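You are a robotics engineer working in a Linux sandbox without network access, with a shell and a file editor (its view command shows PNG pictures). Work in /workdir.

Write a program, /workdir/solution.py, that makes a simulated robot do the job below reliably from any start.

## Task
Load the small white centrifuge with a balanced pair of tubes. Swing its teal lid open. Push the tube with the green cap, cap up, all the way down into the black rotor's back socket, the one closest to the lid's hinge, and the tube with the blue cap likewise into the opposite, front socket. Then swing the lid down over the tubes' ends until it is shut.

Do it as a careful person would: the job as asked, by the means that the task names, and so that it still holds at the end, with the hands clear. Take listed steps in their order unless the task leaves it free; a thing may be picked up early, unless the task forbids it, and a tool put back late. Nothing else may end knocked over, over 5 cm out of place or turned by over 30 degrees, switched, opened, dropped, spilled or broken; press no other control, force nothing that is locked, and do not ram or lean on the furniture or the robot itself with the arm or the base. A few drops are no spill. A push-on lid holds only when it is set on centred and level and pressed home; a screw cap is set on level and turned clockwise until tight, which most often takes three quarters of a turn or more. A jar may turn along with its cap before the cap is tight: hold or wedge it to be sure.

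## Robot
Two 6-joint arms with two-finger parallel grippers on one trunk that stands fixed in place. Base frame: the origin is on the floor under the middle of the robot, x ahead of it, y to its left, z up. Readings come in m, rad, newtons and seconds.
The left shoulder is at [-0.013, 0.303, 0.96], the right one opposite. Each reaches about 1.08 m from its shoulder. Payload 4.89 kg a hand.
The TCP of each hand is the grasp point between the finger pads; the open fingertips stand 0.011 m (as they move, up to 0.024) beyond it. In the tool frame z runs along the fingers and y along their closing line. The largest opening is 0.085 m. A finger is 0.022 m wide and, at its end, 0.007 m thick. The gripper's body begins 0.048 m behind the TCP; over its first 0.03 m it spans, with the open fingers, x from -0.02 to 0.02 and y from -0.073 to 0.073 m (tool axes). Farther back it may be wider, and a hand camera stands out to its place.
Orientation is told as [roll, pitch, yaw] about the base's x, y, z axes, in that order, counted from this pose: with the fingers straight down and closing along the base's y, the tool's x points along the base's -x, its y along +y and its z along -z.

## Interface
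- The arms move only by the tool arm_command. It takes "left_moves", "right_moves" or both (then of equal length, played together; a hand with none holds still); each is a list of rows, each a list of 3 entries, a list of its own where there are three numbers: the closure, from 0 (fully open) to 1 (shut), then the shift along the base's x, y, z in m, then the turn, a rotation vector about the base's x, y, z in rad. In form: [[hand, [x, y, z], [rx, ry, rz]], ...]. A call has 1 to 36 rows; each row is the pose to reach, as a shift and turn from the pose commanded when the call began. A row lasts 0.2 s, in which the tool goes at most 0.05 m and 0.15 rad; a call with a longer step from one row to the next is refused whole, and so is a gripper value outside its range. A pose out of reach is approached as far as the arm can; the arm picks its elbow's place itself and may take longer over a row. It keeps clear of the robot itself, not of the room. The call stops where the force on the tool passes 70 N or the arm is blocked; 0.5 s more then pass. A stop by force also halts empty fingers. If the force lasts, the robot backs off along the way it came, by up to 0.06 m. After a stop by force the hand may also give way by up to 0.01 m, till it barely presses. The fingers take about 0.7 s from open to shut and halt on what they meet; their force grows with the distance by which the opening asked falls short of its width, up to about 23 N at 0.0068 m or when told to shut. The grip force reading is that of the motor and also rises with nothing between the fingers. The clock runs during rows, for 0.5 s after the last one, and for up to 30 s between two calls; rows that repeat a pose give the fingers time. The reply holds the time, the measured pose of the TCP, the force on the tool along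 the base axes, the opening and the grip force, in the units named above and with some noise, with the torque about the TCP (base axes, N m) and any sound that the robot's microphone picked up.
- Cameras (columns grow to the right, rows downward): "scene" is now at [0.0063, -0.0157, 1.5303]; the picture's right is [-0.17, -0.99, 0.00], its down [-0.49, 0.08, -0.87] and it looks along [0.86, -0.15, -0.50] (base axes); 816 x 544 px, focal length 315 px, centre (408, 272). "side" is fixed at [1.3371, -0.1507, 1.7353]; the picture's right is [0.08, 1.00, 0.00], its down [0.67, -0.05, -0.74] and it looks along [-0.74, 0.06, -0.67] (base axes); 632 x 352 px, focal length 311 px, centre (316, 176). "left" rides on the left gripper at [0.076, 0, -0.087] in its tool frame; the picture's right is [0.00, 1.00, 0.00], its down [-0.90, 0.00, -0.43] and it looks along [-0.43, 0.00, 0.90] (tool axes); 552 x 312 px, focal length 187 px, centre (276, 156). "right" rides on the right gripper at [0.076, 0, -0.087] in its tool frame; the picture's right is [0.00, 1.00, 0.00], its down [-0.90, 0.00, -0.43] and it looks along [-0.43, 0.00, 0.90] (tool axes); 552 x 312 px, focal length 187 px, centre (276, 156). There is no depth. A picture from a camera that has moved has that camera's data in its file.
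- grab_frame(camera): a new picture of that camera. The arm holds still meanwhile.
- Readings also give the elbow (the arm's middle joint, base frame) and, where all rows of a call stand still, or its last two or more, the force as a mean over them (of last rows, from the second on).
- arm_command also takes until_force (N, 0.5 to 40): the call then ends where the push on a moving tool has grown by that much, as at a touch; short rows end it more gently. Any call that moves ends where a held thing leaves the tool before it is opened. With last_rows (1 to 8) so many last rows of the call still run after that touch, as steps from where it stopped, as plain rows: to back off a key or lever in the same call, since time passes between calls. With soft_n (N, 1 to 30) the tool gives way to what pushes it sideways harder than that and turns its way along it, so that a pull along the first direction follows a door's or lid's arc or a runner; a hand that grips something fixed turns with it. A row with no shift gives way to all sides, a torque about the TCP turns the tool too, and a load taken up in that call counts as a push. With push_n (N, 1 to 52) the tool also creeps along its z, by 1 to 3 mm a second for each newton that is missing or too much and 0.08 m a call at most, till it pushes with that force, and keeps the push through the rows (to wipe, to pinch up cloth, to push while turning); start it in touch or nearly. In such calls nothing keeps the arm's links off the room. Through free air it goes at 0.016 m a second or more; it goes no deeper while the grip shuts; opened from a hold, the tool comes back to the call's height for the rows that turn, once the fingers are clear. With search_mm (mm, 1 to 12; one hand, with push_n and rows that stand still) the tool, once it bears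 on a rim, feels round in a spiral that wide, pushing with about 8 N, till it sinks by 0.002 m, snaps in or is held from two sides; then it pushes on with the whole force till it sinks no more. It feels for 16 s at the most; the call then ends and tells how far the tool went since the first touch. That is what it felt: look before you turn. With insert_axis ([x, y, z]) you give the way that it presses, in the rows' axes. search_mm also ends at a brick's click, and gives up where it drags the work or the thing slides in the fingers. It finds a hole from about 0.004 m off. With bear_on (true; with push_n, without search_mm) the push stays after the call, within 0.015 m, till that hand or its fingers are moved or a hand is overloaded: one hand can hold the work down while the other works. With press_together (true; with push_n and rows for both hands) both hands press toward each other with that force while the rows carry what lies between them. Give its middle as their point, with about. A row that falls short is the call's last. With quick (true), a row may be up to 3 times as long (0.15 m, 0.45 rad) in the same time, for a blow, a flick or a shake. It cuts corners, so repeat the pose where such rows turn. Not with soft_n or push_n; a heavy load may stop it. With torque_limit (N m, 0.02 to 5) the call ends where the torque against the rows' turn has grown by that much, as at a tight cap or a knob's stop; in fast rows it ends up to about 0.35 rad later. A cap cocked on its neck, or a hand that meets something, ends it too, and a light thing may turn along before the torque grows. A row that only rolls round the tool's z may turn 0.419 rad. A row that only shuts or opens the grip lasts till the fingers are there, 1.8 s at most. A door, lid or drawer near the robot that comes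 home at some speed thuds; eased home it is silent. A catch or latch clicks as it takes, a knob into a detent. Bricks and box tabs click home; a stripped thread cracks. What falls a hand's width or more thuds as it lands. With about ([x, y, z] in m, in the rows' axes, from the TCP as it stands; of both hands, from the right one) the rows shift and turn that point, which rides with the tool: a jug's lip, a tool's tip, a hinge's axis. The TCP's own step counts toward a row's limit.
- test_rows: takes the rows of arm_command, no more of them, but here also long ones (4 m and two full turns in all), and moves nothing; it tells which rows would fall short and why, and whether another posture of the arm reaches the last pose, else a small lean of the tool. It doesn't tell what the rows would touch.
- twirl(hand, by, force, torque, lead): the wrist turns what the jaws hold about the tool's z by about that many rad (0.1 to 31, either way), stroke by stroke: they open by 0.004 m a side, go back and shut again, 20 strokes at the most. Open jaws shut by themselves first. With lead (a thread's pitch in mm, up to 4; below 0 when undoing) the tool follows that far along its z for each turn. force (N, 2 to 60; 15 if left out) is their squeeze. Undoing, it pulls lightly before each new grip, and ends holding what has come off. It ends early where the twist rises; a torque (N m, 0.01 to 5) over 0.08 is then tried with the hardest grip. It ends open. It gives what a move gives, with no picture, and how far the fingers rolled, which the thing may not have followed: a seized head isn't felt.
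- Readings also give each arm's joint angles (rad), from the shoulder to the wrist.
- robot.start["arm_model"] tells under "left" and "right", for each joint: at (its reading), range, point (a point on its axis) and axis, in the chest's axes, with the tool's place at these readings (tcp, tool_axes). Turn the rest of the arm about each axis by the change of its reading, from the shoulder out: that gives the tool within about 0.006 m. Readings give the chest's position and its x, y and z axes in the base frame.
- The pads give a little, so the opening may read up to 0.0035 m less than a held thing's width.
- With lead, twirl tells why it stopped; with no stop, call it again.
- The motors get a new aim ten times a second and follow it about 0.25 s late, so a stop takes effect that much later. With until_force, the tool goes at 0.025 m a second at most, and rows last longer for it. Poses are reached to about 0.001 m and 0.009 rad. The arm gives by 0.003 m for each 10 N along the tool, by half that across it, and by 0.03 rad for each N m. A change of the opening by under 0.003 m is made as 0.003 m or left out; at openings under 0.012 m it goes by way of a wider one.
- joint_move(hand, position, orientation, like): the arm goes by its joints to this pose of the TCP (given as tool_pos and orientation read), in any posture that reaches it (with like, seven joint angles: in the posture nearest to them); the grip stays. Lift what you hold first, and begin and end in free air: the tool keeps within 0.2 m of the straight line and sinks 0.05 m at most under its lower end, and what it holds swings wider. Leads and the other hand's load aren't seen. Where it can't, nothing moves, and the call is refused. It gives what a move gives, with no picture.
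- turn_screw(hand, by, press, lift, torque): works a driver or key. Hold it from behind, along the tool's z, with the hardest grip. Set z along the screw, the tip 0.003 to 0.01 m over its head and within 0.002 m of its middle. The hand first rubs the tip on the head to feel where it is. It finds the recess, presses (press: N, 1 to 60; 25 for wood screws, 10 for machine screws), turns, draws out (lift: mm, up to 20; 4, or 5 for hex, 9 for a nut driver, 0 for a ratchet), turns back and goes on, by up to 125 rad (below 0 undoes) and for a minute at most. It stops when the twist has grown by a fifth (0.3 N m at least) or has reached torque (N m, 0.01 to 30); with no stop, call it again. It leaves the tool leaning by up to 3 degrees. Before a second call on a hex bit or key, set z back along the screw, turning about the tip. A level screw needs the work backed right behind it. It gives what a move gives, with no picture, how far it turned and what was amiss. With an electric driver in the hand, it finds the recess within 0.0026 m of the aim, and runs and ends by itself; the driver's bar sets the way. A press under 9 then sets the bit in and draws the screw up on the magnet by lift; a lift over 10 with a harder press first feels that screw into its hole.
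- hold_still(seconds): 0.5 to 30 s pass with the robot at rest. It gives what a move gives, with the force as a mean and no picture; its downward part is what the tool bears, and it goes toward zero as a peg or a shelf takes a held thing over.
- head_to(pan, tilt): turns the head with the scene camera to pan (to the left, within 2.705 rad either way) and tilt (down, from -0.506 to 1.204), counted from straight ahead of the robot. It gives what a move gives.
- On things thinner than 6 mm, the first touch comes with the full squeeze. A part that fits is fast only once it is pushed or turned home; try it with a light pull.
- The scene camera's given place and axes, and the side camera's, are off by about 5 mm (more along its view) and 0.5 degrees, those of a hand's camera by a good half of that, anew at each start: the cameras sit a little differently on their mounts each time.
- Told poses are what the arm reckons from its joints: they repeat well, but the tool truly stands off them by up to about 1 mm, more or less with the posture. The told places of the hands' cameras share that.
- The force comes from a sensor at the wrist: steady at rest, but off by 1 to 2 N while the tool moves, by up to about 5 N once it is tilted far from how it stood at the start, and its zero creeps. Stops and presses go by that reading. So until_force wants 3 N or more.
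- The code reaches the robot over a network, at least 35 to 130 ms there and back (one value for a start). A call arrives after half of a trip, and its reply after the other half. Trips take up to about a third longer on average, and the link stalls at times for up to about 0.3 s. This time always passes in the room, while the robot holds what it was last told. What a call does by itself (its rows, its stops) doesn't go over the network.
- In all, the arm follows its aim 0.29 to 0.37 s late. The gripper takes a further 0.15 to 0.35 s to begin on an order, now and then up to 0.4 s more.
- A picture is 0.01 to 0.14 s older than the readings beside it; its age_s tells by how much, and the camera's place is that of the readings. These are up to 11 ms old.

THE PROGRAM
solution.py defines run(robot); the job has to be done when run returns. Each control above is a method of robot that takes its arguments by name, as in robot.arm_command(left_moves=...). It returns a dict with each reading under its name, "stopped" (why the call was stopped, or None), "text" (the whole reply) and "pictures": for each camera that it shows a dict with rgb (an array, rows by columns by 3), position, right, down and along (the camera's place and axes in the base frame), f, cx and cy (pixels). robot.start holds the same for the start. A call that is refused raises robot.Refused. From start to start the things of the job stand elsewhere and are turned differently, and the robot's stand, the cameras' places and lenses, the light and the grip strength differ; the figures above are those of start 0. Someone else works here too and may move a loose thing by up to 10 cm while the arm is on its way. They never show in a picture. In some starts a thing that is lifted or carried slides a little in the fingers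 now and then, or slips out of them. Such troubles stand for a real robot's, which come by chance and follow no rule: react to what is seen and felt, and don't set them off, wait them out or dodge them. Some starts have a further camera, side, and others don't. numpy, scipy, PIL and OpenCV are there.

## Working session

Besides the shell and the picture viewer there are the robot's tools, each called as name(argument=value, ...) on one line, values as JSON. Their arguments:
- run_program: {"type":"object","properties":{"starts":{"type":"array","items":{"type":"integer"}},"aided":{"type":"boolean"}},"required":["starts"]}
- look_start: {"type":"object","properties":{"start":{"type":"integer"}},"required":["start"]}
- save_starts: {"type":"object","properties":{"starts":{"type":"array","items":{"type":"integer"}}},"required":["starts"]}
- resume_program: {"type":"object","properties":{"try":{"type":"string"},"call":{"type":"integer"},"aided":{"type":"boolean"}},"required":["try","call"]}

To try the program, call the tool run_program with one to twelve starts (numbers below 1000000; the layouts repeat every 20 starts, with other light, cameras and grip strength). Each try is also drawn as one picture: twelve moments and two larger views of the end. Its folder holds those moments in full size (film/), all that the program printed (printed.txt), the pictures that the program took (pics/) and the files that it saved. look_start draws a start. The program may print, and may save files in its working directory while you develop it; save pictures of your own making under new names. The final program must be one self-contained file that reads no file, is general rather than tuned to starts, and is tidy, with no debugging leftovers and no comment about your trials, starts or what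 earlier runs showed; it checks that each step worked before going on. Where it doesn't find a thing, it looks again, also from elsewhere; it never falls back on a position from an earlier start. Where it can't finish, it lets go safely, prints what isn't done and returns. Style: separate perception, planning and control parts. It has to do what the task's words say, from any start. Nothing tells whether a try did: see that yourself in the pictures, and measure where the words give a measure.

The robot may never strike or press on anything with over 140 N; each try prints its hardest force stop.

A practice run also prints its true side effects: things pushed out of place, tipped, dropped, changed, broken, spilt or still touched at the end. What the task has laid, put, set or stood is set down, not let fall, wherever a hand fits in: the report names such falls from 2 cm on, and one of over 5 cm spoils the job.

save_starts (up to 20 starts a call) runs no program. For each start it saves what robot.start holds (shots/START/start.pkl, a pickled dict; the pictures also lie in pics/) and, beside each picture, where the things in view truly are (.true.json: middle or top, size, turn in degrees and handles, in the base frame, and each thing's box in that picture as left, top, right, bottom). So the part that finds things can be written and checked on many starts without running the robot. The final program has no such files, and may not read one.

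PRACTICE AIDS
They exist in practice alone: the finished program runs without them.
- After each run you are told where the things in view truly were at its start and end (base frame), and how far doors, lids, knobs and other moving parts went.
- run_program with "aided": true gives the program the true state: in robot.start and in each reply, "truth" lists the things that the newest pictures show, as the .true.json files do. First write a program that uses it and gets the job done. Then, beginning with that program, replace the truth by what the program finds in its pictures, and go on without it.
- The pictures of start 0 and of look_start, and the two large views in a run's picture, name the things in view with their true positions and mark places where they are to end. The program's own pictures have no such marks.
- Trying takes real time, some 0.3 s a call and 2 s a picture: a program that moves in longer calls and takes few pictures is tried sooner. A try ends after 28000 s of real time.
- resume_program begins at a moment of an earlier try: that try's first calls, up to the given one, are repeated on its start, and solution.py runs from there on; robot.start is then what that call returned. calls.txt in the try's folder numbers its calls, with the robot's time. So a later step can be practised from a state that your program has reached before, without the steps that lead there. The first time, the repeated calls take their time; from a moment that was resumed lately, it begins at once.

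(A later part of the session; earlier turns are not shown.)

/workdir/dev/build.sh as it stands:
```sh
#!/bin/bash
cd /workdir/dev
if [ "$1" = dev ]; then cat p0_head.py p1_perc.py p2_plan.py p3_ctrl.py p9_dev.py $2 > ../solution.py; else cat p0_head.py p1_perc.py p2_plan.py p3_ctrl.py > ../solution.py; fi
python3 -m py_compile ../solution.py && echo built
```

```bash
cd /workdir/dev && cat p3_ctrl.py && cat p9_dev.py && cat x_drop.py
```

```text
# ======================================================================================
# Control
# ======================================================================================

class Slipped(Exception):
    """The tube has left the jaws."""


class Arm:
    """One arm with its gripper and its camera."""

    def __init__(self, robot, hand):
        self.robot, self.hand = robot, hand
        self.readings = robot.start
        self.mount = Mount()
        self.closure = float(np.clip(1 - self.gap / JAW_SPAN, 0, 1))
        self.holds_tube = False

    @property
    def pose(self):
        rotation = Rotation.from_euler("xyz", self.readings[f"{self.hand}_orientation"]).as_matrix()
        return Pose(np.array(self.readings[f"{self.hand}_tool_pos"]), rotation @ FINGERS_DOWN)

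    @property
    def force(self):
        return np.array(self.readings[f"{self.hand}_force"])

    @property
    def gap(self):
        return self.readings[f"{self.hand}_gripper_width"]

    def play(self, origin, poses, **options):
        """Send poses as rows that count from an origin. Returns why the arm stopped, or None."""
        for first in range(0, len(poses), 36):
            batch = poses[first:first + 36]
            rows = [[self.closure, (pose.position - origin.position).tolist(),
                     turn_between(origin.rotation, pose.rotation).tolist()] for pose in batch]
            self.readings = self.robot.arm_command(**{f"{self.hand}_moves": rows}, **options)
            if self.holds_tube and self.gap < 1.4 * TUBE_RADIUS:
                self.holds_tube = False
                raise Slipped
            if self.readings["stopped"]:
                return self.readings["stopped"]
            origin = batch[-1]
        return None

    def steps(self, goals, stride):
        poses = [self.pose]
        for goal in goals:
            poses += way_between(poses[-1], goal, stride)
        return poses[1:] + poses[-1:]

    def move(self, *goals, stride=0.045):
        """Go through free air by way of some poses."""
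        for _ in range(2):
            stopped = self.play(self.pose, self.steps(goals, stride))
            miss = np.linalg.norm(self.pose.position - goals[-1].position)
            if miss < 0.01:
                return
            if stopped or miss > 0.05:
                break
            goals = goals[-1:]
        raise Unfinished(f"the {self.hand} arm didn't get where it was sent ({stopped})")

    def feel(self, *goals, force):
        """Go slowly by way of some poses, until something pushes back. Returns whether it did."""
        return bool(self.play(self.pose, self.steps(goals, 0.005), until_force=force))

    def open(self, gap):
        self.holds_tube = False
        self.closure = float(1 - gap / JAW_SPAN)
        self.play(self.pose, [self.pose] * 2)

    def close(self):
        self.open(0)

    def look(self):
        picture = self.robot.grab_frame(camera=self.hand)["pictures"][self.hand]
        return View(picture, self.mount, self.gap)

    def look_from(self, *goals):
        self.move(*goals)
        return self.look()


class Job:
    """The steps of the job, each with its check."""

    def __init__(self, robot):
        self.robot = robot
        self.arm = self.scene = self.plan = self.free_spots = None
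        self.pushed = set()
        self.is_open = self.is_shut = False

    def do(self):
        self.find_centrifuge()
        self.open_lid()
        self.load_tubes()
        self.shut_lid()
        self.let_go()

    def left_to_do(self):
        steps = [] if self.is_open else ["open the lid"]
        steps += [f"load the {colour} tube" for colour in CAPS if not self.is_loaded(colour)]
        return steps + ([] if self.is_shut else ["shut the lid"])

    def let_go(self):
        """Set down what the hand holds, open it and take it clear."""
        if self.arm is None:
            return
        with suppress(Slipped):
            if self.arm.holds_tube:
                self.arm.feel(self.arm.pose.shifted(-0.35 * Z), force=4)
        self.arm.open(max(self.arm.gap, self.plan.handle_gap() + 0.01 * (self.arm.gap > 0.014)))
        clear = self.arm.pose.backed(0.04)
        self.arm.feel(clear, force=15)
        self.arm.move(clear.raised_to(self.plan.travel_height + 0.05))

    def head_view(self, pan, tilt):
        self.robot.head_to(pan=float(pan), tilt=float(tilt))
        return View(self.robot.grab_frame(camera="scene")["pictures"]["scene"])

    def look_round(self, poses):
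        views = [self.arm.look_from(*self.plan.route(self.arm.pose, poses[0]))]
        return views + [self.arm.look_from(pose) for pose in poses[1:]]

    # ---- the centrifuge and its lid

    def find_centrifuge(self):
        hinge = spot_lid(View(self.robot.start["pictures"]["scene"]))
        for pan, tilt in ((0, 0.65), (-0.5, 0.65), (0.5, 0.65), (0, 0.9), (0, 0.4)):
            if hinge is None:
                hinge = spot_lid(self.head_view(pan, tilt))
        if hinge is None:
            raise Unfinished("the centrifuge wasn't found")
        worker, idler = ("right", "left") if hinge[1] < 0 else ("left", "right")
        aside = Chain(self.robot.start, idler).points[0] + [0.27, 0, 0.44]
        Arm(self.robot, idler).move(Pose(aside, FINGERS_DOWN))
        self.arm, self.scene = Arm(self.robot, worker), Scene(hinge)
        self.plan = Planner(Chain(self.robot.start, worker), self.scene)

        for rise in (0, 0.03, 0.06):
            views = [self.arm.look_from(pose.shifted(rise * Z)) for pose in self.plan.handle_lookouts()]
            found = fit_shut_lid(views, hinge)
            if found:
                found.calibrate(self.arm.mount)
                self.scene = self.plan.scene = Scene(found.pose)
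                return
        raise Unfinished("the lid's handle wasn't found")

    def holds_bar(self):
        return 0.006 < self.arm.gap < 0.014

    def take_handle(self):
        grip = self.plan.handle_grip(self.scene.lid)
        self.arm.open(self.plan.handle_gap())
        self.arm.move(grip.backed(0.09), grip.backed(0.04))
        self.arm.feel(grip, force=8)
        self.arm.close()
        return self.holds_bar()

    def leave_handle(self):
        self.arm.open(self.plan.handle_gap())
        self.arm.move(self.arm.pose.backed(0.09), stride=0.02)

    def swing_by(self, change):
        """Lead the held handle along a piece of its arc, and give way to any pull across the arc."""
        angle = self.scene.lid
        along = unit(self.scene.bar(angle + 1e-3) - self.scene.bar(angle))
        across = self.arm.force - along * (self.arm.force @ along)
        give = 0.0002 * max(np.linalg.norm(across) - 4, 0) * unit(across + 1e-9)
        poses = [self.plan.handle_grip(angle + change * share).shifted(give * share)
                 for share in (1 / 3, 2 / 3, 1)]
        stopped = self.arm.play(self.plan.handle_grip(angle), poses)
        self.scene.lid += change
        return not stopped and self.holds_bar()

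    def swing_to(self, goal):
        """Swing the held lid, in short pieces near the catch. Returns whether the grip lasted."""
        while abs(goal - self.scene.lid) > 1e-4:
            piece = deg(2.5) if self.scene.lid < deg(7) else deg(7)
            if not self.swing_by(np.clip(goal - self.scene.lid, -piece, piece)):
                return False
        return True

    def press_home(self):
        """Ease the lid down through its catch until it bears on the housing."""
        while self.arm.force[2] < 55 and self.scene.lid > -deg(5):
            if self.plan.angle_at(self.arm.pose) < deg(0.8) and self.arm.force[2] > 10:
                return
            if not self.swing_by(-deg(0.7)):
                return

    def check_lid(self):
        """Look at how far the lid stands open. The hand's own reckoning is kept where the two agree."""
        scene = self.scene
        scene.lid = max(scene.lid, 0)
        seen = lid_angle([self.arm.look_from(pose) for pose in self.plan.lid_lookouts()], scene.hinge, scene.lid)
        if seen is None:
            self.arm.move(self.plan.gate(self.arm.pose.rotation))
            seen = lid_angle([self.head_view(np.arctan2(*scene.hinge[1::-1]), 0.5)], scene.hinge, scene.lid)
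        if seen is None:
            raise Unfinished("the lid can't be seen")
        if abs(seen - scene.lid) > deg(2):
            scene.lid = max(seen, 0)
        return seen

    def open_lid(self):
        goal = self.plan.widest_swing()
        for _ in range(4):
            if self.take_handle():
                self.swing_to(goal)
                self.scene.lid = self.plan.angle_at(self.arm.pose)
            self.leave_handle()
            if self.check_lid() > goal - deg(5):
                self.is_open = True
                self.arm.move(self.plan.gate(self.plan.tilted(deg(30))))
                return
        raise Unfinished("the lid doesn't stay open")

    def shut_lid(self):
        self.arm.move(self.plan.gate(self.arm.pose.rotation), self.plan.gate(self.plan.lid_lookouts()[0].rotation))
        self.check_lid()
        for _ in range(4):
            if self.take_handle():
                if self.swing_to(min(self.scene.lid, deg(2))):
                    self.press_home()
                self.scene.lid = self.plan.angle_at(self.arm.pose)
            self.leave_handle()
            if self.check_lid() < deg(0.8):
                self.is_shut = True
                return
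        raise Unfinished("the lid doesn't shut")

    # ---- finding the rotor and the tubes

    def tube_in(self, views, colour, least_merit, within):
        """The likeliest tube of a colour that some close views show at a place that passes a test."""
        scene = self.scene
        caps = locate_caps(views, colour, scene.level(BENCH_TOP), scene.level(0.09))
        fits = [fit_tube(views, colour, cap, scene.floor(cap)) for cap in caps
                if within(cap) and scene.could_be_cap(cap)]
        fits = [(tube, merit) for tube, merit in fits if merit > least_merit and scene.could_be_cap(tube.cap)]
        return max(fits, key=lambda pair: pair[1])[0] if fits else None

    def inspect_rotor(self):
        """See how the rotor is turned, and which tubes are in or on the housing."""
        scene = self.scene
        self.arm.open(JAW_SPAN)
        for rise in (0, 0.03, 0.06):
            views = self.look_round(self.plan.rotor_lookouts(rise))
            found = fit_rotor(views, scene.rotor)
            if found:
                found.calibrate(self.arm.mount)
                scene.rotor = found.pose
                tubes = {colour: self.tube_in(views, colour, 0.7, lambda cap: scene.off_centre(cap) < 0.22)
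                         for colour in CAPS}
                scene.in_bowl = {colour: tube for colour, tube in tubes.items() if tube}
                return
        raise Unfinished("the rotor's sockets weren't found")

    def search_bench(self, colour):
        """Look over the bench from more and more places, and closely at whatever may be the tube."""
        scene, views, checked = self.scene, [], []
        self.arm.open(JAW_SPAN)
        for pose in self.plan.bench_lookouts():
            views += self.look_round([pose])
            if len(views) < 2:
                continue
            for cap in locate_caps(views, colour, scene.level(BENCH_TOP), scene.level(-0.08)):
                if not scene.could_be_cap(cap) or any(np.linalg.norm(cap - old) < 0.015 for old in checked):
                    continue
                checked.append(cap)
                close = self.look_round(self.plan.close_lookouts(cap))
                tube = self.tube_in(close, colour, 1.0, lambda point: np.linalg.norm(point - cap) < 0.13)
                if tube:
                    scene.rack = fit_rack(views[-1:] + close, scene.level(BENCH_TOP))
                    grid = scene.bench_grid()
                    room = free_room(views, grid)
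                    self.free_spots = grid.reshape(-1, 3)[np.argsort(-room.ravel())[:400:20]]
                    return tube
        return None

    # ---- handling the tubes

    def pick(self, grip, colour):
        """Take a tube, after a last look from close by. Returns the grip as made, or None."""
        arm = self.arm
        high = grip.approach.raised_to(self.scene.level(BENCH_TOP) + 0.16)
        arm.open(grip.gap)
        arm.move(*self.plan.route(arm.pose, high.raised_to(self.scene.floor(high.position) + 0.125)))
        if not arm.feel(grip.approach, force=6):
            tube, support = refit_tube([arm.look()], colour, grip.tube, hold_height=True)
            shift = tube.cap - grip.tube.cap
            if support > 0.3 and np.linalg.norm(shift) < 0.006:
                arm.feel(grip.pose.backed(0.018), grip.pose, force=5)
                if np.linalg.norm(arm.pose.position - grip.pose.position) < 0.007:
                    arm.close()
                    arm.holds_tube = abs(arm.gap - 0.021) < 0.004
                    if arm.holds_tube:
                        return Grip(grip.tube, arm.pose, grip.gap, grip.slant)
        self.release(grip)
        return None

    def release(self, grip):
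        self.arm.open(grip.gap)
        self.arm.move(Grip(grip.tube, self.arm.pose, grip.gap, grip.slant).approach, stride=0.012)
        self.arm.move(self.arm.pose.raised_to(self.plan.travel_height - 0.06))

    def insert(self, grip, colour):
        """Carry the held tube over and lower it into its socket, trying round about if it meets the rim."""
        arm, scene = self.arm, self.scene
        seated = grip.moved(scene.seat(colour), 0, scene.yaw).pose
        above = (SOCKET_DEPTH + 0.02) * Z
        arm.move(*self.plan.route(arm.pose, seated.shifted(above)))
        for offset in np.vstack([np.zeros(3), 0.004 * level_ring(4), 0.008 * level_ring(6)]):
            aim = seated.shifted(offset)
            if offset.any():
                arm.move(arm.pose.shifted(0.01 * Z), aim.raised_to(arm.pose.position[2] + 0.01), stride=0.01)
            arm.feel(aim.shifted(-0.012 * Z), force=6)
            if arm.pose.position[2] - seated.position[2] < SOCKET_DEPTH - 0.012:
                return True
        return False

    def push_home(self, colour):
        """Push the held tube to the bottom of its socket, and turn the rotor back if it has spun."""
        arm, scene = self.arm, self.scene
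        arm.feel(arm.pose.shifted(-0.04 * Z), force=15)
        self.pushed.add(colour)
        if abs(scene.rotor[3] - scene.yaw) > deg(8):
            start = arm.pose.shifted(0.002 * Z)
            arm.feel(*(start.shifted(scene.seat(colour, spin) - scene.seat(colour))
                       for spin in np.linspace(scene.rotor[3], scene.yaw, 6)), force=8)

    def set_down(self, grip):
        """Put the held tube on a free spot of the bench."""
        arm = self.arm
        goal = next(filter(None, (self.plan.put_down(grip, spot) for spot in self.free_spots)), None)
        if goal is None:
            raise Unfinished("there is no room on the bench to set a tube down")
        arm.move(*self.plan.route(arm.pose, goal.pose.shifted(0.04 * Z)))
        arm.feel(goal.pose.shifted(-0.015 * Z), force=4)
        return goal

    def advance(self, tube, colour):
        """Bring a tube one step on: into its socket, or from a fall toward standing upright."""
        in_socket = self.scene.in_socket(colour, SOCKET_DEPTH)
        tilt = self.plan.socket_tilt(colour)
        grip = self.plan.grip_for(tube, tilt)
        if grip is None:
            raise Unfinished(f"the {colour} tube lies where the hand can't take it")
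        grip = self.pick(grip, colour)
        if grip is None:
            return
        if in_socket or (tube.lean == 0 and grip.slant == tilt and self.insert(grip, colour)):
            self.push_home(colour)
        else:
            grip = self.set_down(grip)
        self.release(grip)

    def is_loaded(self, colour):
        return colour in self.pushed and self.scene.in_socket(colour, 0.004)

    def load_tubes(self):
        """Look at the rotor and take the next step, until it shows both tubes pushed home."""
        for _ in range(16):
            self.inspect_rotor()
            colour = next((colour for colour in CAPS if not self.is_loaded(colour)), None)
            if colour is None:
                return
            self.pushed.discard(colour)
            tube = self.scene.in_bowl.get(colour) or self.search_bench(colour)
            if tube:
                with suppress(Slipped):
                    self.advance(tube, colour)
        raise Unfinished("a tube wasn't found, or doesn't stay in its socket")


def run(robot):
    job = Job(robot)
    try:
        job.do()
    except (Unfinished, robot.Refused) as trouble:
        with suppress(Unfinished, robot.Refused):
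            job.let_go()
        print(f"Stopped: {trouble}. Not done: {', '.join(job.left_to_do()) or 'nothing'}.")


# ---- development wrapper
import pickle as _pickle, inspect as _inspect, time as _time
_real_run = run
class _Proxy:
    def __init__(s, robot):
        s._r = robot; s.Refused = robot.Refused; s.rec = []; s.last = robot.start
        s.start = {k: v for k, v in robot.start.items() if k != "truth"}
        s.rec.append(dict(name="start", stack=[], kw={}, reply=robot.start))
    def __getattr__(s, name):
        f = getattr(s._r, name)
        def call(**kw):
            st = [fr.function for fr in _inspect.stack(0)[1:]]
            st = st[:st.index("run")] if "run" in st else st
            if _HOOK: _HOOK(s, name, kw, st)
            r = f(**kw); s.last = r
            s.rec.append(dict(name=name, stack=st[::-1], kw=kw, reply=r))
            return {k: v for k, v in r.items() if k != "truth"}
        return call
_HOOK = None
_P = None
def _plain(r):
    if isinstance(r, tuple): return tuple(map(_plain, r))
    return {k: _plain(v) for k, v in vars(r).items()} if hasattr(r, "__dict__") else r
def _spym(cls, name):
    f = getattr(cls, name)
    def g(*a, **k):
        t = _time.process_time(); r = f(*a, **k)
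        _P.rec.append(dict(name="spy", fn=name, args=[], out=_plain(r), dt=_time.process_time() - t))
        return r
    setattr(cls, name, g)
for _n in ("grip_for", "put_down", "nudge_for"):
    if hasattr(Planner, _n): _spym(Planner, _n)
def _spy(name):
    f = globals()[name]
    def g(*a, **k):
        t = _time.process_time(); r = f(*a, **k)
        if name == "refit_tube" and not k.get("hold_height"): return r
        _P.rec.append(dict(name="spy", fn=name, args=[x for x in a if isinstance(x, (str, np.ndarray, float))], out=_plain(r), dt=_time.process_time() - t))
        return r
    globals()[name] = g
for _n in [n for n in ("spot_lid", "fit_shut_lid", "lid_angle", "fit_rotor", "fit_tube", "fit_rack", "refit_tube") if n in globals()]: _spy(_n)
def run(robot):
    global _P
    _P = _Proxy(robot)
    try:
        _real_run(_P)
    finally:
        _pickle.dump(_P.rec, open("rec.pkl", "wb"))

def _drop_load(self, colour, mouth):
    arm, plan = self.arm, self.plan
    rng = np.random.default_rng(int(abs(self.robot.start["left_tool_pos"][0]) * 1e4) + len(colour) + int(self.robot.start["pictures"]["scene"]["f"]*100))
    hover = plan.socket_hover(mouth)
    if not self.pick(colour, hover):
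        print("pick failed"); arm.jaws(0.042); arm.move(arm.pose.shifted(0.15*Z)); return
    arm.look()
    poses = arm.steps(plan.carry(arm.pose, hover), 0.04)
    k = int(rng.integers(2, len(poses) - 2)) if rng.random() < 0.5 else int(rng.integers(len(poses) - 9, len(poses) - 2))
    o = arm.pose
    rows = [[1.0 if i < k else 0.3, (p.position - o.position).tolist(), turn_between(o.rotation, p.rotation).tolist()] for i, p in enumerate(poses[:k + 5])]
    arm.readings = self.robot.arm_command(**{arm.hand + "_moves": rows})
    arm.jaws(JAW_SPAN)
    arm.move(Pose(plan.over(arm.pose.position) + 0.03 * Z, arm.pose.rotation))
    arm.move(plan.gate(tool(0, 0)))
    arm.look_from(Pose(plan.point([-0.62, 0, 0.13]), tool(0, 0)))
    T = {}
    def note():
        for t in self.robot.last["truth"]:
            if "tube" in t["name"] and (t["tilt"] > 0.5 or abs(t["centre"][2] - 0.787) > 0.0015) and not any(np.linalg.norm(np.array(t["centre"]) - c) < 0.004 for c in _OLD):
                T["t"] = t
    note()
    arm.look_from(plan.gate(tool(0, 0)), plan.rotor_lookouts()[2]); note()
    t = T.get("t")
    print("DROP", colour, k, len(poses), np.round(plan.local(poses[min(k + 2, len(poses) - 1)].position), 3), "->", t and (np.round(plan.local(np.array(t["centre"])), 3).tolist(), t["tilt"], t["yaw"]))
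    if not t: return
    c = np.array(t["centre"]); _OLD.append(c)
    loc = plan.local(c)
    z = 0.975 if loc[0] > -0.45 else 0.87
    z = max(z, c[2] + 0.07)
    p = np.r_[c[:2], z]
    tilt = plan.least_tilt(p, 0.0)
    arm.move(Pose(plan.over(p), tool(tilt, 0)))
    for roll in (75, 0, -75):
        arm.look_from(Pose(p, tool(tilt, 0, plan.side * deg(roll))))
    arm.move(Pose(plan.over(p), tool(tilt, 0)))
_OLD = []
Job.load = _drop_load
Job.shut_lid = lambda self: None
Job.withdraw = lambda self: None
Job.check_lid = lambda self: self.lid
```

```bash
cd /workdir/dev && ./build.sh dev && cat rs.py rv.py lib.py g5.py g7.py; ls /workdir /workdir/*/ | head -80
```

```text
built
import sys,pickle,numpy as np
np.set_printoptions(precision=4,suppress=True,linewidth=200)
def load(d): return pickle.load(open(d+'/rec.pkl','rb'))
def short(o):
    if isinstance(o,tuple): return ' '.join(str(short(x)) for x in o)
    if isinstance(o,float): return round(o,3)
    if not isinstance(o,dict): return o
    if 'support' in o: return '%s %s %s'%(o['pose'],np.round(o['support'],2),np.round(o['mount_error']*1000,1))
    if 'axis' in o: return 'cap %s axis %s'%(o['cap'],np.round(o['axis'],2))
    if 'slant' in o: return 'at %s z %s x %s gap %.3f slant %.0f'%(o['pose']['position'],np.round(o['pose']['rotation'][:,2],2),np.round(o['pose']['rotation'][:,0],2),o['gap'],np.degrees(o['slant']))
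    return o
def main(d,lo=0,hi=10**6):
    rec=load(d)
    hand=None
    n=0
    for i,e in enumerate(rec):
        if e['name']!='spy' and e['name']!='start': n+=1
        if not lo<=n<=hi: continue
        if e['name']=='spy':
            o=e['out']
            o=short(o)
            print('      spy',e['fn'],[a for a in e['args'] if isinstance(a,str)],o,'dt %.1f'%e['dt']); continue
        r=e['reply']
        if e['name']=='start': continue
        k=e['kw']; h='left' if 'left_moves' in k or k.get('camera')=='left' else 'right'
        rows=k.get(h+'_moves')
        if e['name']=='grab_frame':
            print(n,'  look',k['camera'],'/'.join(e['stack'][1:-1])); continue
        if h+'_tool_pos' not in r: print(n,e['name'],k); continue
        print(n,'%.0f'%r['clock'],'/'.join(e['stack'][1:-1])[-50:],h[0],len(rows) if rows else '',np.array(r[h+'_tool_pos']),'F',np.round(r[h+'_force'],1),'w %.4f'%r[h+'_gripper_width'],(r['stopped'] or '')[:60],r.get('heard',''))
if __name__=='__main__': main(sys.argv[1],*map(int,sys.argv[2:]))
import sys,pickle,numpy as np
from PIL import Image, ImageDraw
# rv.py out cols scale crop|- run:n,n,n ...
out,cols,sc,crop=sys.argv[1],int(sys.argv[2]),float(sys.argv[3]),sys.argv[4]
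ims=[]
for a in sys.argv[5:]:
    d,ns=a.split(':'); rec=[e for e in pickle.load(open('/workdir/runs/'+d+'/rec.pkl','rb')) if e['name']!='spy']
    for n in ns.split(','):
        e=rec[int(n)]; p=e['reply']['pictures']; im=Image.fromarray(np.asarray(p[e['kw'].get('camera',list(p)[0])]['rgb']))
        if crop!='-': im=im.crop(tuple(map(int,crop.split(','))))
        ims.append((im,d+':'+n))
W=int(ims[0][0].width*sc);H=int(ims[0][0].height*sc)
M=Image.new('RGB',(W*cols,H*((len(ims)+cols-1)//cols)))
for i,(im,f) in enumerate(ims):
    k=min(W/im.width,H/im.height); im=im.resize((int(im.width*k),int(im.height*k)),Image.BICUBIC)
    ImageDraw.Draw(im).text((3,3),f,fill=(255,0,255)); M.paste(im,((i%cols)*W,(i//cols)*H))
M.save(out)
import pickle,numpy as np,cv2,sys
np.set_printoptions(precision=4,suppress=True,linewidth=200)
exec(open('/workdir/dev/p0_head.py').read()+open('/workdir/dev/p1_perc.py').read()+open('/workdir/dev/p2_plan.py').read())
def calls(d): return [e for e in pickle.load(open('/workdir/runs/'+d+'/rec.pkl','rb')) if e['name']!='spy']
def spies(d,fn): return [e for e in pickle.load(open('/workdir/runs/'+d+'/rec.pkl','rb')) if e['name']=='spy' and e['fn']==fn]
def view_of(rec,n,mount=None):
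    e=rec[n]; c=e['kw']['camera']
    gap=None
    if c!='scene':
        k=n
        while c+'_gripper_width' not in rec[k]['reply']: k-=1
        gap=rec[k]['reply'][c+'_gripper_width']
    return View(e['reply']['pictures'][c],mount,gap)
def draw(view,polys,sc=2,col=(255,0,255),im=None):
    if im is None: im=cv2.resize(np.clip(view.rgb,0,255).astype(np.uint8),None,fx=sc,fy=sc,interpolation=cv2.INTER_CUBIC)
    for p in polys:
        p=np.asarray(p,float); px=(view.project(p)+0.5)*sc-0.5
        for q,d in zip(px,view.depth(p)):
            if d>0.02 and abs(q).max()<1e4: cv2.circle(im,(int(round(q[0])),int(round(q[1]))),0,col,1)
    return im
def save(ims,cols,f='/tmp/m.png'):
    while len(ims)%cols: ims.append(np.zeros_like(ims[0]))
    cv2.imwrite(f,np.vstack([np.hstack(ims[i:i+cols]) for i in range(0,len(ims),cols)])[...,::-1])
from lib import *
import glob,os,re
def cases():
    for d in [os.path.basename(d) for d in sorted(glob.glob('../runs/008_start*'))]:
        rec=calls(d); m=Mount(); m.error=spies(d,'fit_rotor')[0]['out']['mount_error']; m.certainty=spies(d,'fit_rotor')[0]['out']['mount_certainty']
        ns=[n for n,e in enumerate(rec) if e['name']=='grab_frame' and e['stack'][1]=='_drop_load' and 'pick' not in e['stack']]
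        drops=re.findall(r'DROP (\w+) .*-> \((\[.*\]), (\d+), (.*)\)',open('../runs/'+d+'/printed.txt').read())
        H=spies(d,'fit_shut_lid')[-1]['out']['pose']
        for k,(c,loc,tilt,yaw) in enumerate(drops):
            g=ns[6*k+3:6*k+6]
            if len(g)==3: yield d,c,[view_of(rec,n,m) for n in g],place(eval(loc),H),int(tilt),float(yaw)
def sphere(n):
    z=1-(np.arange(n)+0.5)*2/n; a=np.arange(n)*2.399963
    return np.c_[np.sqrt(1-z*z)*np.cos(a),np.sqrt(1-z*z)*np.sin(a),z]
if __name__=='__main__':
  ims=[]
  for d,c,vs,cen,tilt,yaw in cases():
    caps=locate_caps(vs,c,0.74,1.0)
    print(d,c,cen,tilt,yaw,[np.round(p,3) for p in caps])
    if not caps: continue
    cap=min(caps,key=lambda p:np.linalg.norm(p-cen)); A=sphere(3000); true=unit(cap-cen)
    r=[glass_likeness(v,cap,A) for v in vs]; sc=sum(x[0] for x in r)/(sum(x[1] for x in r)+6)
    b=np.argmax(sc); far=A@A[b]<0.85; b2=np.argmax(sc*far)
    print('    best %.2f'%sc[b],A[b],'err %.0f'%np.degrees(np.arccos(A[b]@true)),' second %.2f'%sc[b2],A[b2], 'dist %.4f'%np.linalg.norm(cap-cen))
    for v in vs[:2]:
        im=draw(v,[cap-np.linspace(0,0.078,20)[:,None]*A[b]],2); px=(v.project(cen)*2).astype(int); im=cv2.copyMakeBorder(im,130,130,130,130,0); ims.append(im[px[1]:px[1]+260,px[0]:px[0]+260])
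  save(ims,6)
from g5 import *
import time
for d,c,vs,cen,tilt,yaw in cases():
    st=calls(d)[0]['reply']; sc=Scene(spies(d,'fit_shut_lid')[-1]['out']['pose']); sc.lid=deg(86); sc.rotor=spies(d,'fit_rotor')[0]['out']['pose']
    pl=Planner(Chain(st,'right'),sc)
    caps=[p for p in locate_caps(vs,c,0.74,1.04) if sc.could_be_cap(p)]
    t,m=fit_tube(vs,c,caps[0],sc.floor(caps[0])); sc.rack=fit_rack(vs,sc.level(BENCH_TOP))
    t0=time.time(); g=pl.grip_for(t,pl.socket_tilt(c))
    print(d[4:],c,len(caps),np.round(sc.local(t.cap),3),np.round(t.axis,2),'rack',sc.rack if sc.rack is None else np.round(sc.rack[:4],3),'%.1fs'%(time.time()-t0))
    if g:
        print('    slant %.0f gap %.3f z'%(np.degrees(g.slant),g.gap),np.round(g.pose.rotation[:,2],2),'x',np.round(g.pose.rotation[:,0],2),'room %.3f'%pl.room_for(g,t))
        p=pl.put_down(g,np.array([0.56,sc.hinge[1],sc.level(BENCH_TOP)]))
        if p: print('    put',p.pose.position,np.round(p.pose.rotation[:,2],2),np.round(p.tube.axis,2),'room %.3f'%pl.room_for(p,t))
/workdir:
__pycache__
dev
pics
runs
shots
solution.py
start0

/workdir/__pycache__/:
solution.cpython-313.pyc

/workdir/dev/:
build.sh
cam.py
e1.py
e2.py
e3.py
g1.py
g2.py
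g3.py
g4.py
g5.py
g6.py
g7.py
kin.py
lib.py
lib0.py
mont.py
old_p1.py
old_p2.py
old_p3.py
p0_head.py
p1_perc.py
p2_plan.py
p3_ctrl.py
p9_dev.py
pk.py
relsum.py
rs.py
rv.py
t1.py
t2.py
t3.py
t4.py
t5.py
t6.py
t7.py
t8.py
x_drop.py

/workdir/pics/:

/workdir/runs/:
002_start2
003_start0
003_start17
004_start1
004_start10
004_start11
004_start12
004_start13
004_start3
004_start4
004_start5
004_start6
004_start7
004_start8
004_start9
005_start0
005_start14
006_start0
007_start0
008_start15
008_start16
008_start18
008_start19
008_start21
008_start22
008_start23
```

run_program(starts=[14,1,2], aided=true)

```text
start 14: the program ran to its end; ended at 90 s after 52 calls; force stops 0; side effects: none; picture: runs/009_start14/film.png
truly, at the start (base frame, m): centrifuge lid middle [0.885, -0.15, 0.957], turned to -0.0 degrees (shut 0.0, open 95.0); suspension tube middle [0.346, -0.19, 0.787], turned -180.0 degrees; suspension tube middle [0.346, -0.07, 0.787], turned -180.0 degrees
truly, at the end (base frame, m): centrifuge lid middle [1.039, -0.15, 1.117], turned to 87.8 degrees (shut 0.0, open 95.0); suspension tube middle [0.346, -0.19, 0.787], turned -180.0 degrees; centrifuge back socket top [0.942, -0.15, 0.85], turned -90.0 degrees; suspension tube middle [0.346, -0.07, 0.787], turned -180.0 degrees; centrifuge front socket top [0.818, -0.15, 0.85], turned -90.0 degrees; centrifuge rotor middle [0.88, -0.15, 0.851], turned to 0.0 degrees (shut 0.0, open 360.0); centrifuge timer dial middle [0.677, -0.22, 0.826], turned to 0.0 degrees (shut 0.0, open 120.0); centrifuge start key middle [0.664, -0.09, 0.802], slid to -0.0 (shut 0.0, open 0.003); mortar middle [0.7, -0.43, 0.785], turned 180.0 degrees
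truly, parts that move: centrifuge lid turns from 0 (shut) to 95 (open) degrees: -0 at the start, -0 to 87.8 on the way, 87.8 at the end; centrifuge timer dial turns from 0 (shut) to 120 (open) degrees: 0 at the start, 0 to 0 on the way, 0 at the end; centrifuge start key slides from 0 (shut) to 3 (open) mm: -0 at the start, -0 to -0 on the way, -0 at the end; planetary mill timer dial turns from 0 (shut) to 120 (open) degrees: 0 at the start, 0 to 0 on the way, 0 at the end; centrifuge rotor turns from 0 (shut) to 360 (open) degrees: 0 at the start, 0 to 0 on the way, 0 at the end
Stopped: the right arm didn't get where it was sent (None). Not done: load the green tube, load the blue tube, shut the lid.

start 1: the program ran to its end; ended at 224 s after 110 calls; force stops 0; side effects: none; picture: runs/009_start1/film.png
truly, at the start (base frame, m): centrifuge lid middle [0.885, -0.05, 0.957], turned to -0.0 degrees (shut 0.0, open 95.0); suspension tube middle [0.47, -0.05, 0.787], turned 180.0 degrees; suspension tube middle [0.47, 0.07, 0.787], turned 180.0 degrees
truly, at the end (base frame, m): centrifuge lid middle [1.033, -0.05, 1.117], turned to 85.6 degrees (shut 0.0, open 95.0); suspension tube middle [0.94, -0.051, 0.892], turned 88.0 degrees; centrifuge back socket top [0.942, -0.052, 0.85], turned -91.0 degrees; suspension tube middle [0.817, -0.05, 0.892], turned 103.0 degrees; centrifuge front socket top [0.818, -0.049, 0.85], turned -91.0 degrees; centrifuge rotor middle [0.88, -0.05, 0.851], turned to -1.1 degrees (shut 0.0, open 360.0); centrifuge timer dial middle [0.677, -0.12, 0.826], turned to 0.0 degrees (shut 0.0, open 120.0); centrifuge start key middle [0.664, 0.01, 0.802], slid to -0.0 (shut 0.0, open 0.003); mortar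 middle [0.7, -0.33, 0.785], turned 180.0 degrees
truly, parts that move: centrifuge lid turns from 0 (shut) to 95 (open) degrees: -0 at the start, -0 to 85.6 on the way, 85.6 at the end; centrifuge timer dial turns from 0 (shut) to 120 (open) degrees: 0 at the start, 0 to 0 on the way, 0 at the end; centrifuge start key slides from 0 (shut) to 3 (open) mm: -0 at the start, -0 to -0 on the way, -0 at the end; planetary mill timer dial turns from 0 (shut) to 120 (open) degrees: 0 at the start, 0 to 0 on the way, 0 at the end; centrifuge rotor turns from 0 (shut) to 360 (open) degrees: 0 at the start, -1.1 to 0.5 on the way, -1.1 at the end; milling pedestal second drawer slides from 0 (shut) to 330 (open) mm: 0 at the start, 0 to 0 on the way, 0 at the end; centrifuge power switch turns from -7 (shut) to 7 (open) degrees: -7 at the start, -7 to -7 on the way, -7 at the end
Stopped: there is no room on the bench to set a tube down. Not done: load the blue tube, shut the lid.

start 2: the program ran to its end; ended at 332 s after 165 calls; force stops 0; side effects: none; picture: runs/009_start2/film.png
truly, at the start (base frame, m): centrifuge lid middle [0.885, -0.15, 0.957], turned to -0.0 degrees (shut 0.0, open 95.0); suspension tube middle [0.47, -0.246, 0.787], turned 180.0 degrees; suspension tube middle [0.47, -0.126, 0.787], turned 180.0 degrees
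truly, at the end (base frame, m): centrifuge lid middle [0.885, -0.15, 0.957], turned to 0.0 degrees (shut 0.0, open 95.0); suspension tube middle [0.941, -0.151, 0.892], turned -101.0 degrees; suspension tube middle [0.818, -0.15, 0.892], turned -101.0 degrees; centrifuge timer dial middle [0.677, -0.22, 0.826], turned to 0.0 degrees (shut 0.0, open 120.0); centrifuge start key middle [0.664, -0.09, 0.802], slid to -0.0 (shut 0.0, open 0.003); suspension tube middle [0.47, -0.166, 0.787], turned -170.0 degrees; suspension tube middle [0.47, -0.206, 0.787], turned 162.0 degrees; spin rack middle [0.47, -0.186, 0.76], turned -90.0 degrees; mortar middle [0.7, -0.43, 0.785], turned 180.0 degrees; pestle middle [0.45, -0.41, 0.759], turned -70.0 degrees
truly, parts that move: centrifuge lid turns from 0 (shut) to 95 (open) degrees: -0 at the start, -0 to 88.9 on the way, 0 at the end; centrifuge timer dial turns from 0 (shut) to 120 (open) degrees: 0 at the start, 0 to 0 on the way, 0 at the end; centrifuge start key slides from 0 (shut) to 3 (open) mm: -0 at the start, -0 to -0 on the way, -0 at the end; planetary mill timer dial turns from 0 (shut) to 120 (open) degrees: 0 at the start, 0 to 0 on the way, 0 at the end; powder bench breaker lever turns from -28 (shut) to 28 (open) degrees: 28 at the start, 28 to 28 on the way, 28 at the end; centrifuge rotor turns from 0 (shut) to 360 (open) degrees: 0 at the start, -0.2 to 0.2 on the way, 0.2 at the end; milling pedestal second drawer slides from 0 (shut) to 330 (open) mm: 0 at the start, 0 to 0 on the way, 0 at the end; planetary mill start key slides from 0 (shut) to 3 (open) mm: -0 at the start, -0 to -0 on the way, -0 at the end
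```

```bash
cd /workdir/dev && python3 rs.py ../runs/009_start14 38; echo ------; python3 rs.py ../runs/009_start1 38
```

```text
38   look right load_tubes/inspect_rotor/look_round/look_from
39 69 load_tubes/inspect_rotor/look_round/look_from/move r 17 [ 0.87   -0.1512  1.0005] F [-1.2 -0.3 -0.2] w 0.0847  
40   look right load_tubes/inspect_rotor/look_round/look_from
      spy fit_rotor [] [ 0.8793 -0.1505  0.8891 -0.0024 -0.    ] [0.97] [-1.8 -2.2 -1.  -2.6  2.5  1.3] dt 0.2
41 71 load_tubes/search_bench/open r 2 [ 0.87   -0.1513  1.0005] F [-0.9 -0.2 -0.3] w 0.0847  
42 76 load_tubes/search_bench/look_round/look_from/move r 20 [ 0.4441 -0.0901  1.1164] F [ 0.2 -0.6 -0.1] w 0.0847  
43   look right load_tubes/search_bench/look_round/look_from
44 78 load_tubes/search_bench/look_round/look_from/move r 8 [ 0.5246 -0.2203  1.1169] F [-0.9 -0.1 -0.1] w 0.0847  
45   look right load_tubes/search_bench/look_round/look_from
46 80 load_tubes/search_bench/look_round/look_from/move r 8 [ 0.5741 -0.0491  1.1173] F [-0.7 -0.1  0.3] w 0.0847  
47   look right load_tubes/search_bench/look_round/look_from
48 86 load_tubes/search_bench/look_round/look_from/move r 25 [ 0.8997 -0.1559  1.0546] F [-0.9  0.1 -0.2] w 0.0847  
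49 87 open r 2 [ 0.8998 -0.1561  1.0537] F [-0.6 -0.7 -0.3] w 0.0847  
50 88 feel r 9 [ 0.8966 -0.1573  1.0632] F [-0.6 -0.2 -0.9] w 0.0847  
51 89 move r 2 [ 0.8951 -0.1573  1.0721] F [-0.5 -0.2 -0.1] w 0.0847  
52 90 move r 2 [ 0.894  -0.1575  1.0755] F [-0.6  0.1 -0.3] w 0.0847  
------
38   look right load_tubes/inspect_rotor/look_round/look_from
39 71 load_tubes/inspect_rotor/look_round/look_from/move r 17 [ 0.8683 -0.0488  1.0017] F [-0.6 -0.2 -0.2] w 0.0846  
40   look right load_tubes/inspect_rotor/look_round/look_from
      spy fit_rotor [] [ 0.8789 -0.05    0.8899  0.0045 -0.    ] [0.98] [ 2.4 -2.3  0.2 -1.3 -0.   0.9] dt 0.2
41 72 load_tubes/search_bench/open r 2 [ 0.8684 -0.0488  1.0016] F [-0.6 -0.3 -0.1] w 0.0846  
42 77 load_tubes/search_bench/look_round/look_from/move r 20 [0.4435 0.009  1.118 ] F [-0.2 -0.2  0.4] w 0.0846  
43   look right load_tubes/search_bench/look_round/look_from
44 79 load_tubes/search_bench/look_round/look_from/move r 8 [ 0.5236 -0.1212  1.1185] F [ 0.1  0.4 -0.4] w 0.0846  
45   look right load_tubes/search_bench/look_round/look_from
46 85 load_tubes/search_bench/look_round/look_from/move r 22 [ 0.471  -0.0496  0.8993] F [ 0.6 -0.9  0.4] w 0.0846  
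47   look right load_tubes/search_bench/look_round/look_from
48 88 load_tubes/search_bench/look_round/look_from/move r 14 [ 0.4708 -0.0494  0.8997] F [ 0.2 -0.1 -0.3] w 0.0846  
49   look right load_tubes/search_bench/look_round/look_from
50 92 load_tubes/search_bench/look_round/look_from/move r 14 [ 0.4705 -0.0503  0.8996] F [ 0.4 -0.2  0. ] w 0.0846  
51   look right load_tubes/search_bench/look_round/look_from
      spy fit_tube ['green'] cap [ 0.469  -0.0498  0.8243] axis [0. 0. 1.] 1.876 dt 0.3
      spy fit_rack [] [0.4691 0.0105 0.7404 1.5752 0.    ] dt 0.1
      spy grip_for [] at [ 0.469  -0.0498  0.8243] z [ 0.    0.46 -0.89] x [-0.   -0.89 -0.46] gap 0.042 slant 28 dt 0.1
52 94 load_tubes/advance/pick/open r 2 [ 0.4705 -0.0503  0.8997] F [0.5 0.  0.4] w 0.0421  
53 98 load_tubes/advance/pick/move r 14 [ 0.4696 -0.0657  0.9014] F [-0.3  0.6  0.5] w 0.0421  
54 100 load_tubes/advance/pick/feel r 7 [ 0.4691 -0.0655  0.8753] F [0.6 0.2 0.7] w 0.0421  
55   look right load_tubes/advance/pick
      spy refit_tube ['green'] cap [ 0.4693 -0.0506  0.8243] axis [0. 0. 1.] 0.979 dt 0.0
56 103 load_tubes/advance/pick/feel r 13 [ 0.4692 -0.0501  0.8248] F [0.5 0.1 0.5] w 0.0421  
57 105 load_tubes/advance/pick/close/open r 2 [ 0.4692 -0.0502  0.8249] F [ 0.4 -0.1  0.6] w 0.0222  
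58 112 load_tubes/advance/insert/move r 33 [ 0.9404 -0.0497  0.9879] F [ 0.9 -0.8 -0.3] w 0.0222  
59 116 load_tubes/advance/insert/feel r 16 [ 0.9405 -0.0496  0.9296] F [ 0.7 -1.   1.4] w 0.0222 stopped in row 15 (right hand): the force on the tool change 
60 117 load_tubes/advance/push_home/feel r 10 [ 0.9402 -0.0497  0.9296] F [ 0.7 -1.   1.8] w 0.0222 stopped in row 4 (right hand): the force on the tool changed 
61 119 load_tubes/advance/release/open r 2 [ 0.9402 -0.0498  0.9287] F [ 1.1 -0.9  0.2] w 0.0417  
62 121 load_tubes/advance/release/move r 6 [ 0.9241 -0.0505  0.9801] F [ 0.2 -0.8  0.5] w 0.0417  
63 122 load_tubes/advance/release/move r 2 [ 0.9242 -0.0503  0.994 ] F [ 0.8 -0.5  0.2] w 0.0417  
64 124 load_tubes/inspect_rotor/open r 2 [ 0.9243 -0.0503  0.9942] F [ 0.7 -1.   0.3] w 0.0846  
65 129 load_tubes/inspect_rotor/look_round/look_from/move r 21 [ 0.8678 -0.0485  1.0019] F [ 0.  -1.4  0.9] w 0.0846  
66   look right load_tubes/inspect_rotor/look_round/look_from
67 133 load_tubes/inspect_rotor/look_round/look_from/move r 17 [ 0.8692 -0.0488  1.0013] F [-0.1 -0.5  0.3] w 0.0846  
68   look right load_tubes/inspect_rotor/look_round/look_from
69 137 load_tubes/inspect_rotor/look_round/look_from/move r 17 [ 0.8687 -0.0493  1.0017] F [ 0.2 -0.6  0.2] w 0.0846  
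70   look right load_tubes/inspect_rotor/look_round/look_from
      spy fit_rotor [] [ 0.8789 -0.05    0.8898  0.0138  0.    ] [0.93] [ 2.4 -2.3  0.4 -1.1  0.   0.8] dt 0.2
      spy fit_tube ['green'] cap [ 0.9387 -0.0486  0.9293] axis [-0.  0.  1.] 1.622 dt 0.2
71 139 load_tubes/search_bench/open r 2 [ 0.8687 -0.0493  1.0017] F [ 0.3 -0.5  0.3] w 0.0846  
72 144 load_tubes/search_bench/look_round/look_from/move r 20 [0.443  0.0087 1.1182] F [-0.1 -0.1  0.3] w 0.0846  
73   look right load_tubes/search_bench/look_round/look_from
74 146 load_tubes/search_bench/look_round/look_from/move r 8 [ 0.524  -0.1202  1.1184] F [-0.1 -0.5 -0.2] w 0.0846  
75   look right load_tubes/search_bench/look_round/look_from
76 152 load_tubes/search_bench/look_round/look_from/move r 24 [0.4702 0.0719 0.9   ] F [ 0.  -0.2 -0.1] w 0.0846  
77   look right load_tubes/search_bench/look_round/look_from
78 156 load_tubes/search_bench/look_round/look_from/move r 14 [0.4704 0.0721 0.8996] F [ 0.1 -0.8 -0.3] w 0.0846  
79   look right load_tubes/search_bench/look_round/look_from
80 159 load_tubes/search_bench/look_round/look_from/move r 14 [0.4704 0.0717 0.8994] F [ 0.2 -0.1  0.5] w 0.0846  
81   look right load_tubes/search_bench/look_round/look_from
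      spy fit_tube ['blue'] cap [0.469  0.0703 0.8242] axis [0. 0. 1.] 1.911 dt 0.2
      spy fit_rack [] [0.4696 0.0101 0.7407 1.5739 0.    ] dt 0.1
      spy grip_for [] at [0.469  0.0703 0.8242] z [ 0.04  0.25 -0.97] x [-0.17 -0.95 -0.26] gap 0.042 slant 15 dt 0.1
82 161 load_tubes/advance/pick/open r 2 [0.4704 0.0718 0.8994] F [ 0.3 -0.1  0.2] w 0.0425  
83 164 load_tubes/advance/pick/move r 12 [0.4674 0.0615 0.9012] F [0.8 0.5 0.6] w 0.0425  
84 166 load_tubes/advance/pick/feel r 6 [0.4676 0.0617 0.8783] F [0.1 0.1 0.5] w 0.0425  
85   look right load_tubes/advance/pick
      spy refit_tube ['blue'] cap [0.4692 0.0697 0.8242] axis [0. 0. 1.] 1.0 dt 0.0
86 170 load_tubes/advance/pick/feel r 13 [0.4692 0.0699 0.8237] F [0.1 0.1 0.5] w 0.0425  
87 172 load_tubes/advance/pick/close/open r 2 [0.4693 0.07   0.824 ] F [0.4 0.1 0.4] w 0.0218  
88 178 load_tubes/advance/insert/move r 29 [ 0.8168 -0.0515  0.9878] F [0.3 0.1 0.2] w 0.0218  
89 182 load_tubes/advance/insert/feel r 16 [ 0.8162 -0.0511  0.9288] F [ 0.8 -0.7  1.3] w 0.0218 stopped in row 15 (right hand): the force on the tool change 
90 183 load_tubes/advance/push_home/feel r 10 [ 0.8161 -0.0504  0.9289] F [ 0.8 -0.6  1.4] w 0.0218 stopped in row 4 (right hand): the force on the tool changed 
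91 185 load_tubes/advance/release/open r 2 [ 0.8171 -0.0506  0.9289] F [ 0.9 -1.   0.6] w 0.0425  
92 187 load_tubes/advance/release/move r 6 [ 0.8069 -0.0511  0.9826] F [-0.2 -0.7  0.4] w 0.0425  
93 188 load_tubes/advance/release/move r 2 [ 0.8068 -0.0514  0.9938] F [ 0.6 -0.7  0.5] w 0.0425  
94 190 load_tubes/inspect_rotor/open r 2 [ 0.8068 -0.0514  0.9941] F [ 0.7 -0.7  0.5] w 0.0846  
95 195 load_tubes/inspect_rotor/look_round/look_from/move r 22 [ 0.8688 -0.0487  1.0015] F [ 0.5 -0.4  0. ] w 0.0846  
96   look right load_tubes/inspect_rotor/look_round/look_from
97 199 load_tubes/inspect_rotor/look_round/look_from/move r 17 [ 0.869  -0.0484  1.0015] F [-0.3 -0.4  0.6] w 0.0846  
98   look right load_tubes/inspect_rotor/look_round/look_from
99 203 load_tubes/inspect_rotor/look_round/look_from/move r 17 [ 0.8685 -0.0493  1.0018] F [ 0.  -0.6  0.1] w 0.0846  
100   look right load_tubes/inspect_rotor/look_round/look_from
      spy fit_rotor [] [ 0.8789 -0.0499  0.8898 -0.006   0.    ] [0.87] [ 2.4 -2.4  0.6 -0.9  0.   0.8] dt 0.3
      spy fit_tube ['green'] cap [ 0.9386 -0.0498  0.9293] axis [-0.  0.  1.] 1.641 dt 0.3
      spy fit_tube ['blue'] cap [ 0.8162 -0.0509  0.9288] axis [0. 0. 1.] 1.538 dt 0.2
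      spy grip_for [] at [ 0.8142 -0.0509  0.9285] z [ 0.26  0.   -0.97] x [-0.97  0.   -0.26] gap 0.042 slant 15 dt 0.1
101 206 load_tubes/advance/pick/open r 2 [ 0.8685 -0.0493  1.0019] F [ 0.4 -0.9  0.1] w 0.0421  
102 211 load_tubes/advance/pick/move r 22 [ 0.8047 -0.0508  0.9822] F [-0.3 -0.4  0.4] w 0.0421  
103 212 load_tubes/advance/pick/feel r 2 [ 0.8061 -0.051   0.9823] F [ 0.7 -0.4  0. ] w 0.0421  
104   look right load_tubes/advance/pick
      spy refit_tube ['blue'] cap [ 0.8162 -0.0506  0.9288] axis [0. 0. 1.] 0.826 dt 0.0
105 216 load_tubes/advance/pick/feel r 13 [ 0.8134 -0.0504  0.9284] F [ 0.3 -0.4  0.5] w 0.0421  
106 217 load_tubes/advance/pick/close/open r 2 [ 0.8133 -0.0504  0.9285] F [ 0.6 -0.6  0.6] w 0.0218  
      spy put_down [] None dt 0.0
      spy put_down [] None dt 0.0
      spy put_down [] None dt 0.0
      spy put_down [] None dt 0.0
      spy put_down [] None dt 0.0
      spy put_down [] None dt 0.0
      spy put_down [] None dt 0.0
      spy put_down [] None dt 0.0
      spy put_down [] None dt 0.0
      spy put_down [] None dt 0.0
      spy put_down [] None dt 0.0
      spy put_down [] None dt 0.0
      spy put_down [] None dt 0.0
      spy put_down [] None dt 0.0
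      spy put_down [] None dt 0.0
      spy put_down [] None dt 0.0
      spy put_down [] None dt 0.0
      spy put_down [] None dt 0.0
      spy put_down [] None dt 0.0
      spy put_down [] None dt 0.0
107 219 feel r 36 [ 0.8133 -0.0502  0.9285] F [ 0.6 -0.6  1.1] w 0.0215 stopped in row 3 (right hand): the force on the tool changed 
108 220 open r 2 [ 0.8133 -0.0502  0.9285] F [ 0.2 -0.7  0.7] w 0.0343  
109 223 feel r 9 [ 0.803  -0.0511  0.9668] F [ 0.5  0.  -0.6] w 0.0343  
110 224 move r 5 [ 0.8026 -0.0505  1.105 ] F [ 0.3 -0.6 -0.1] w 0.0343  
```

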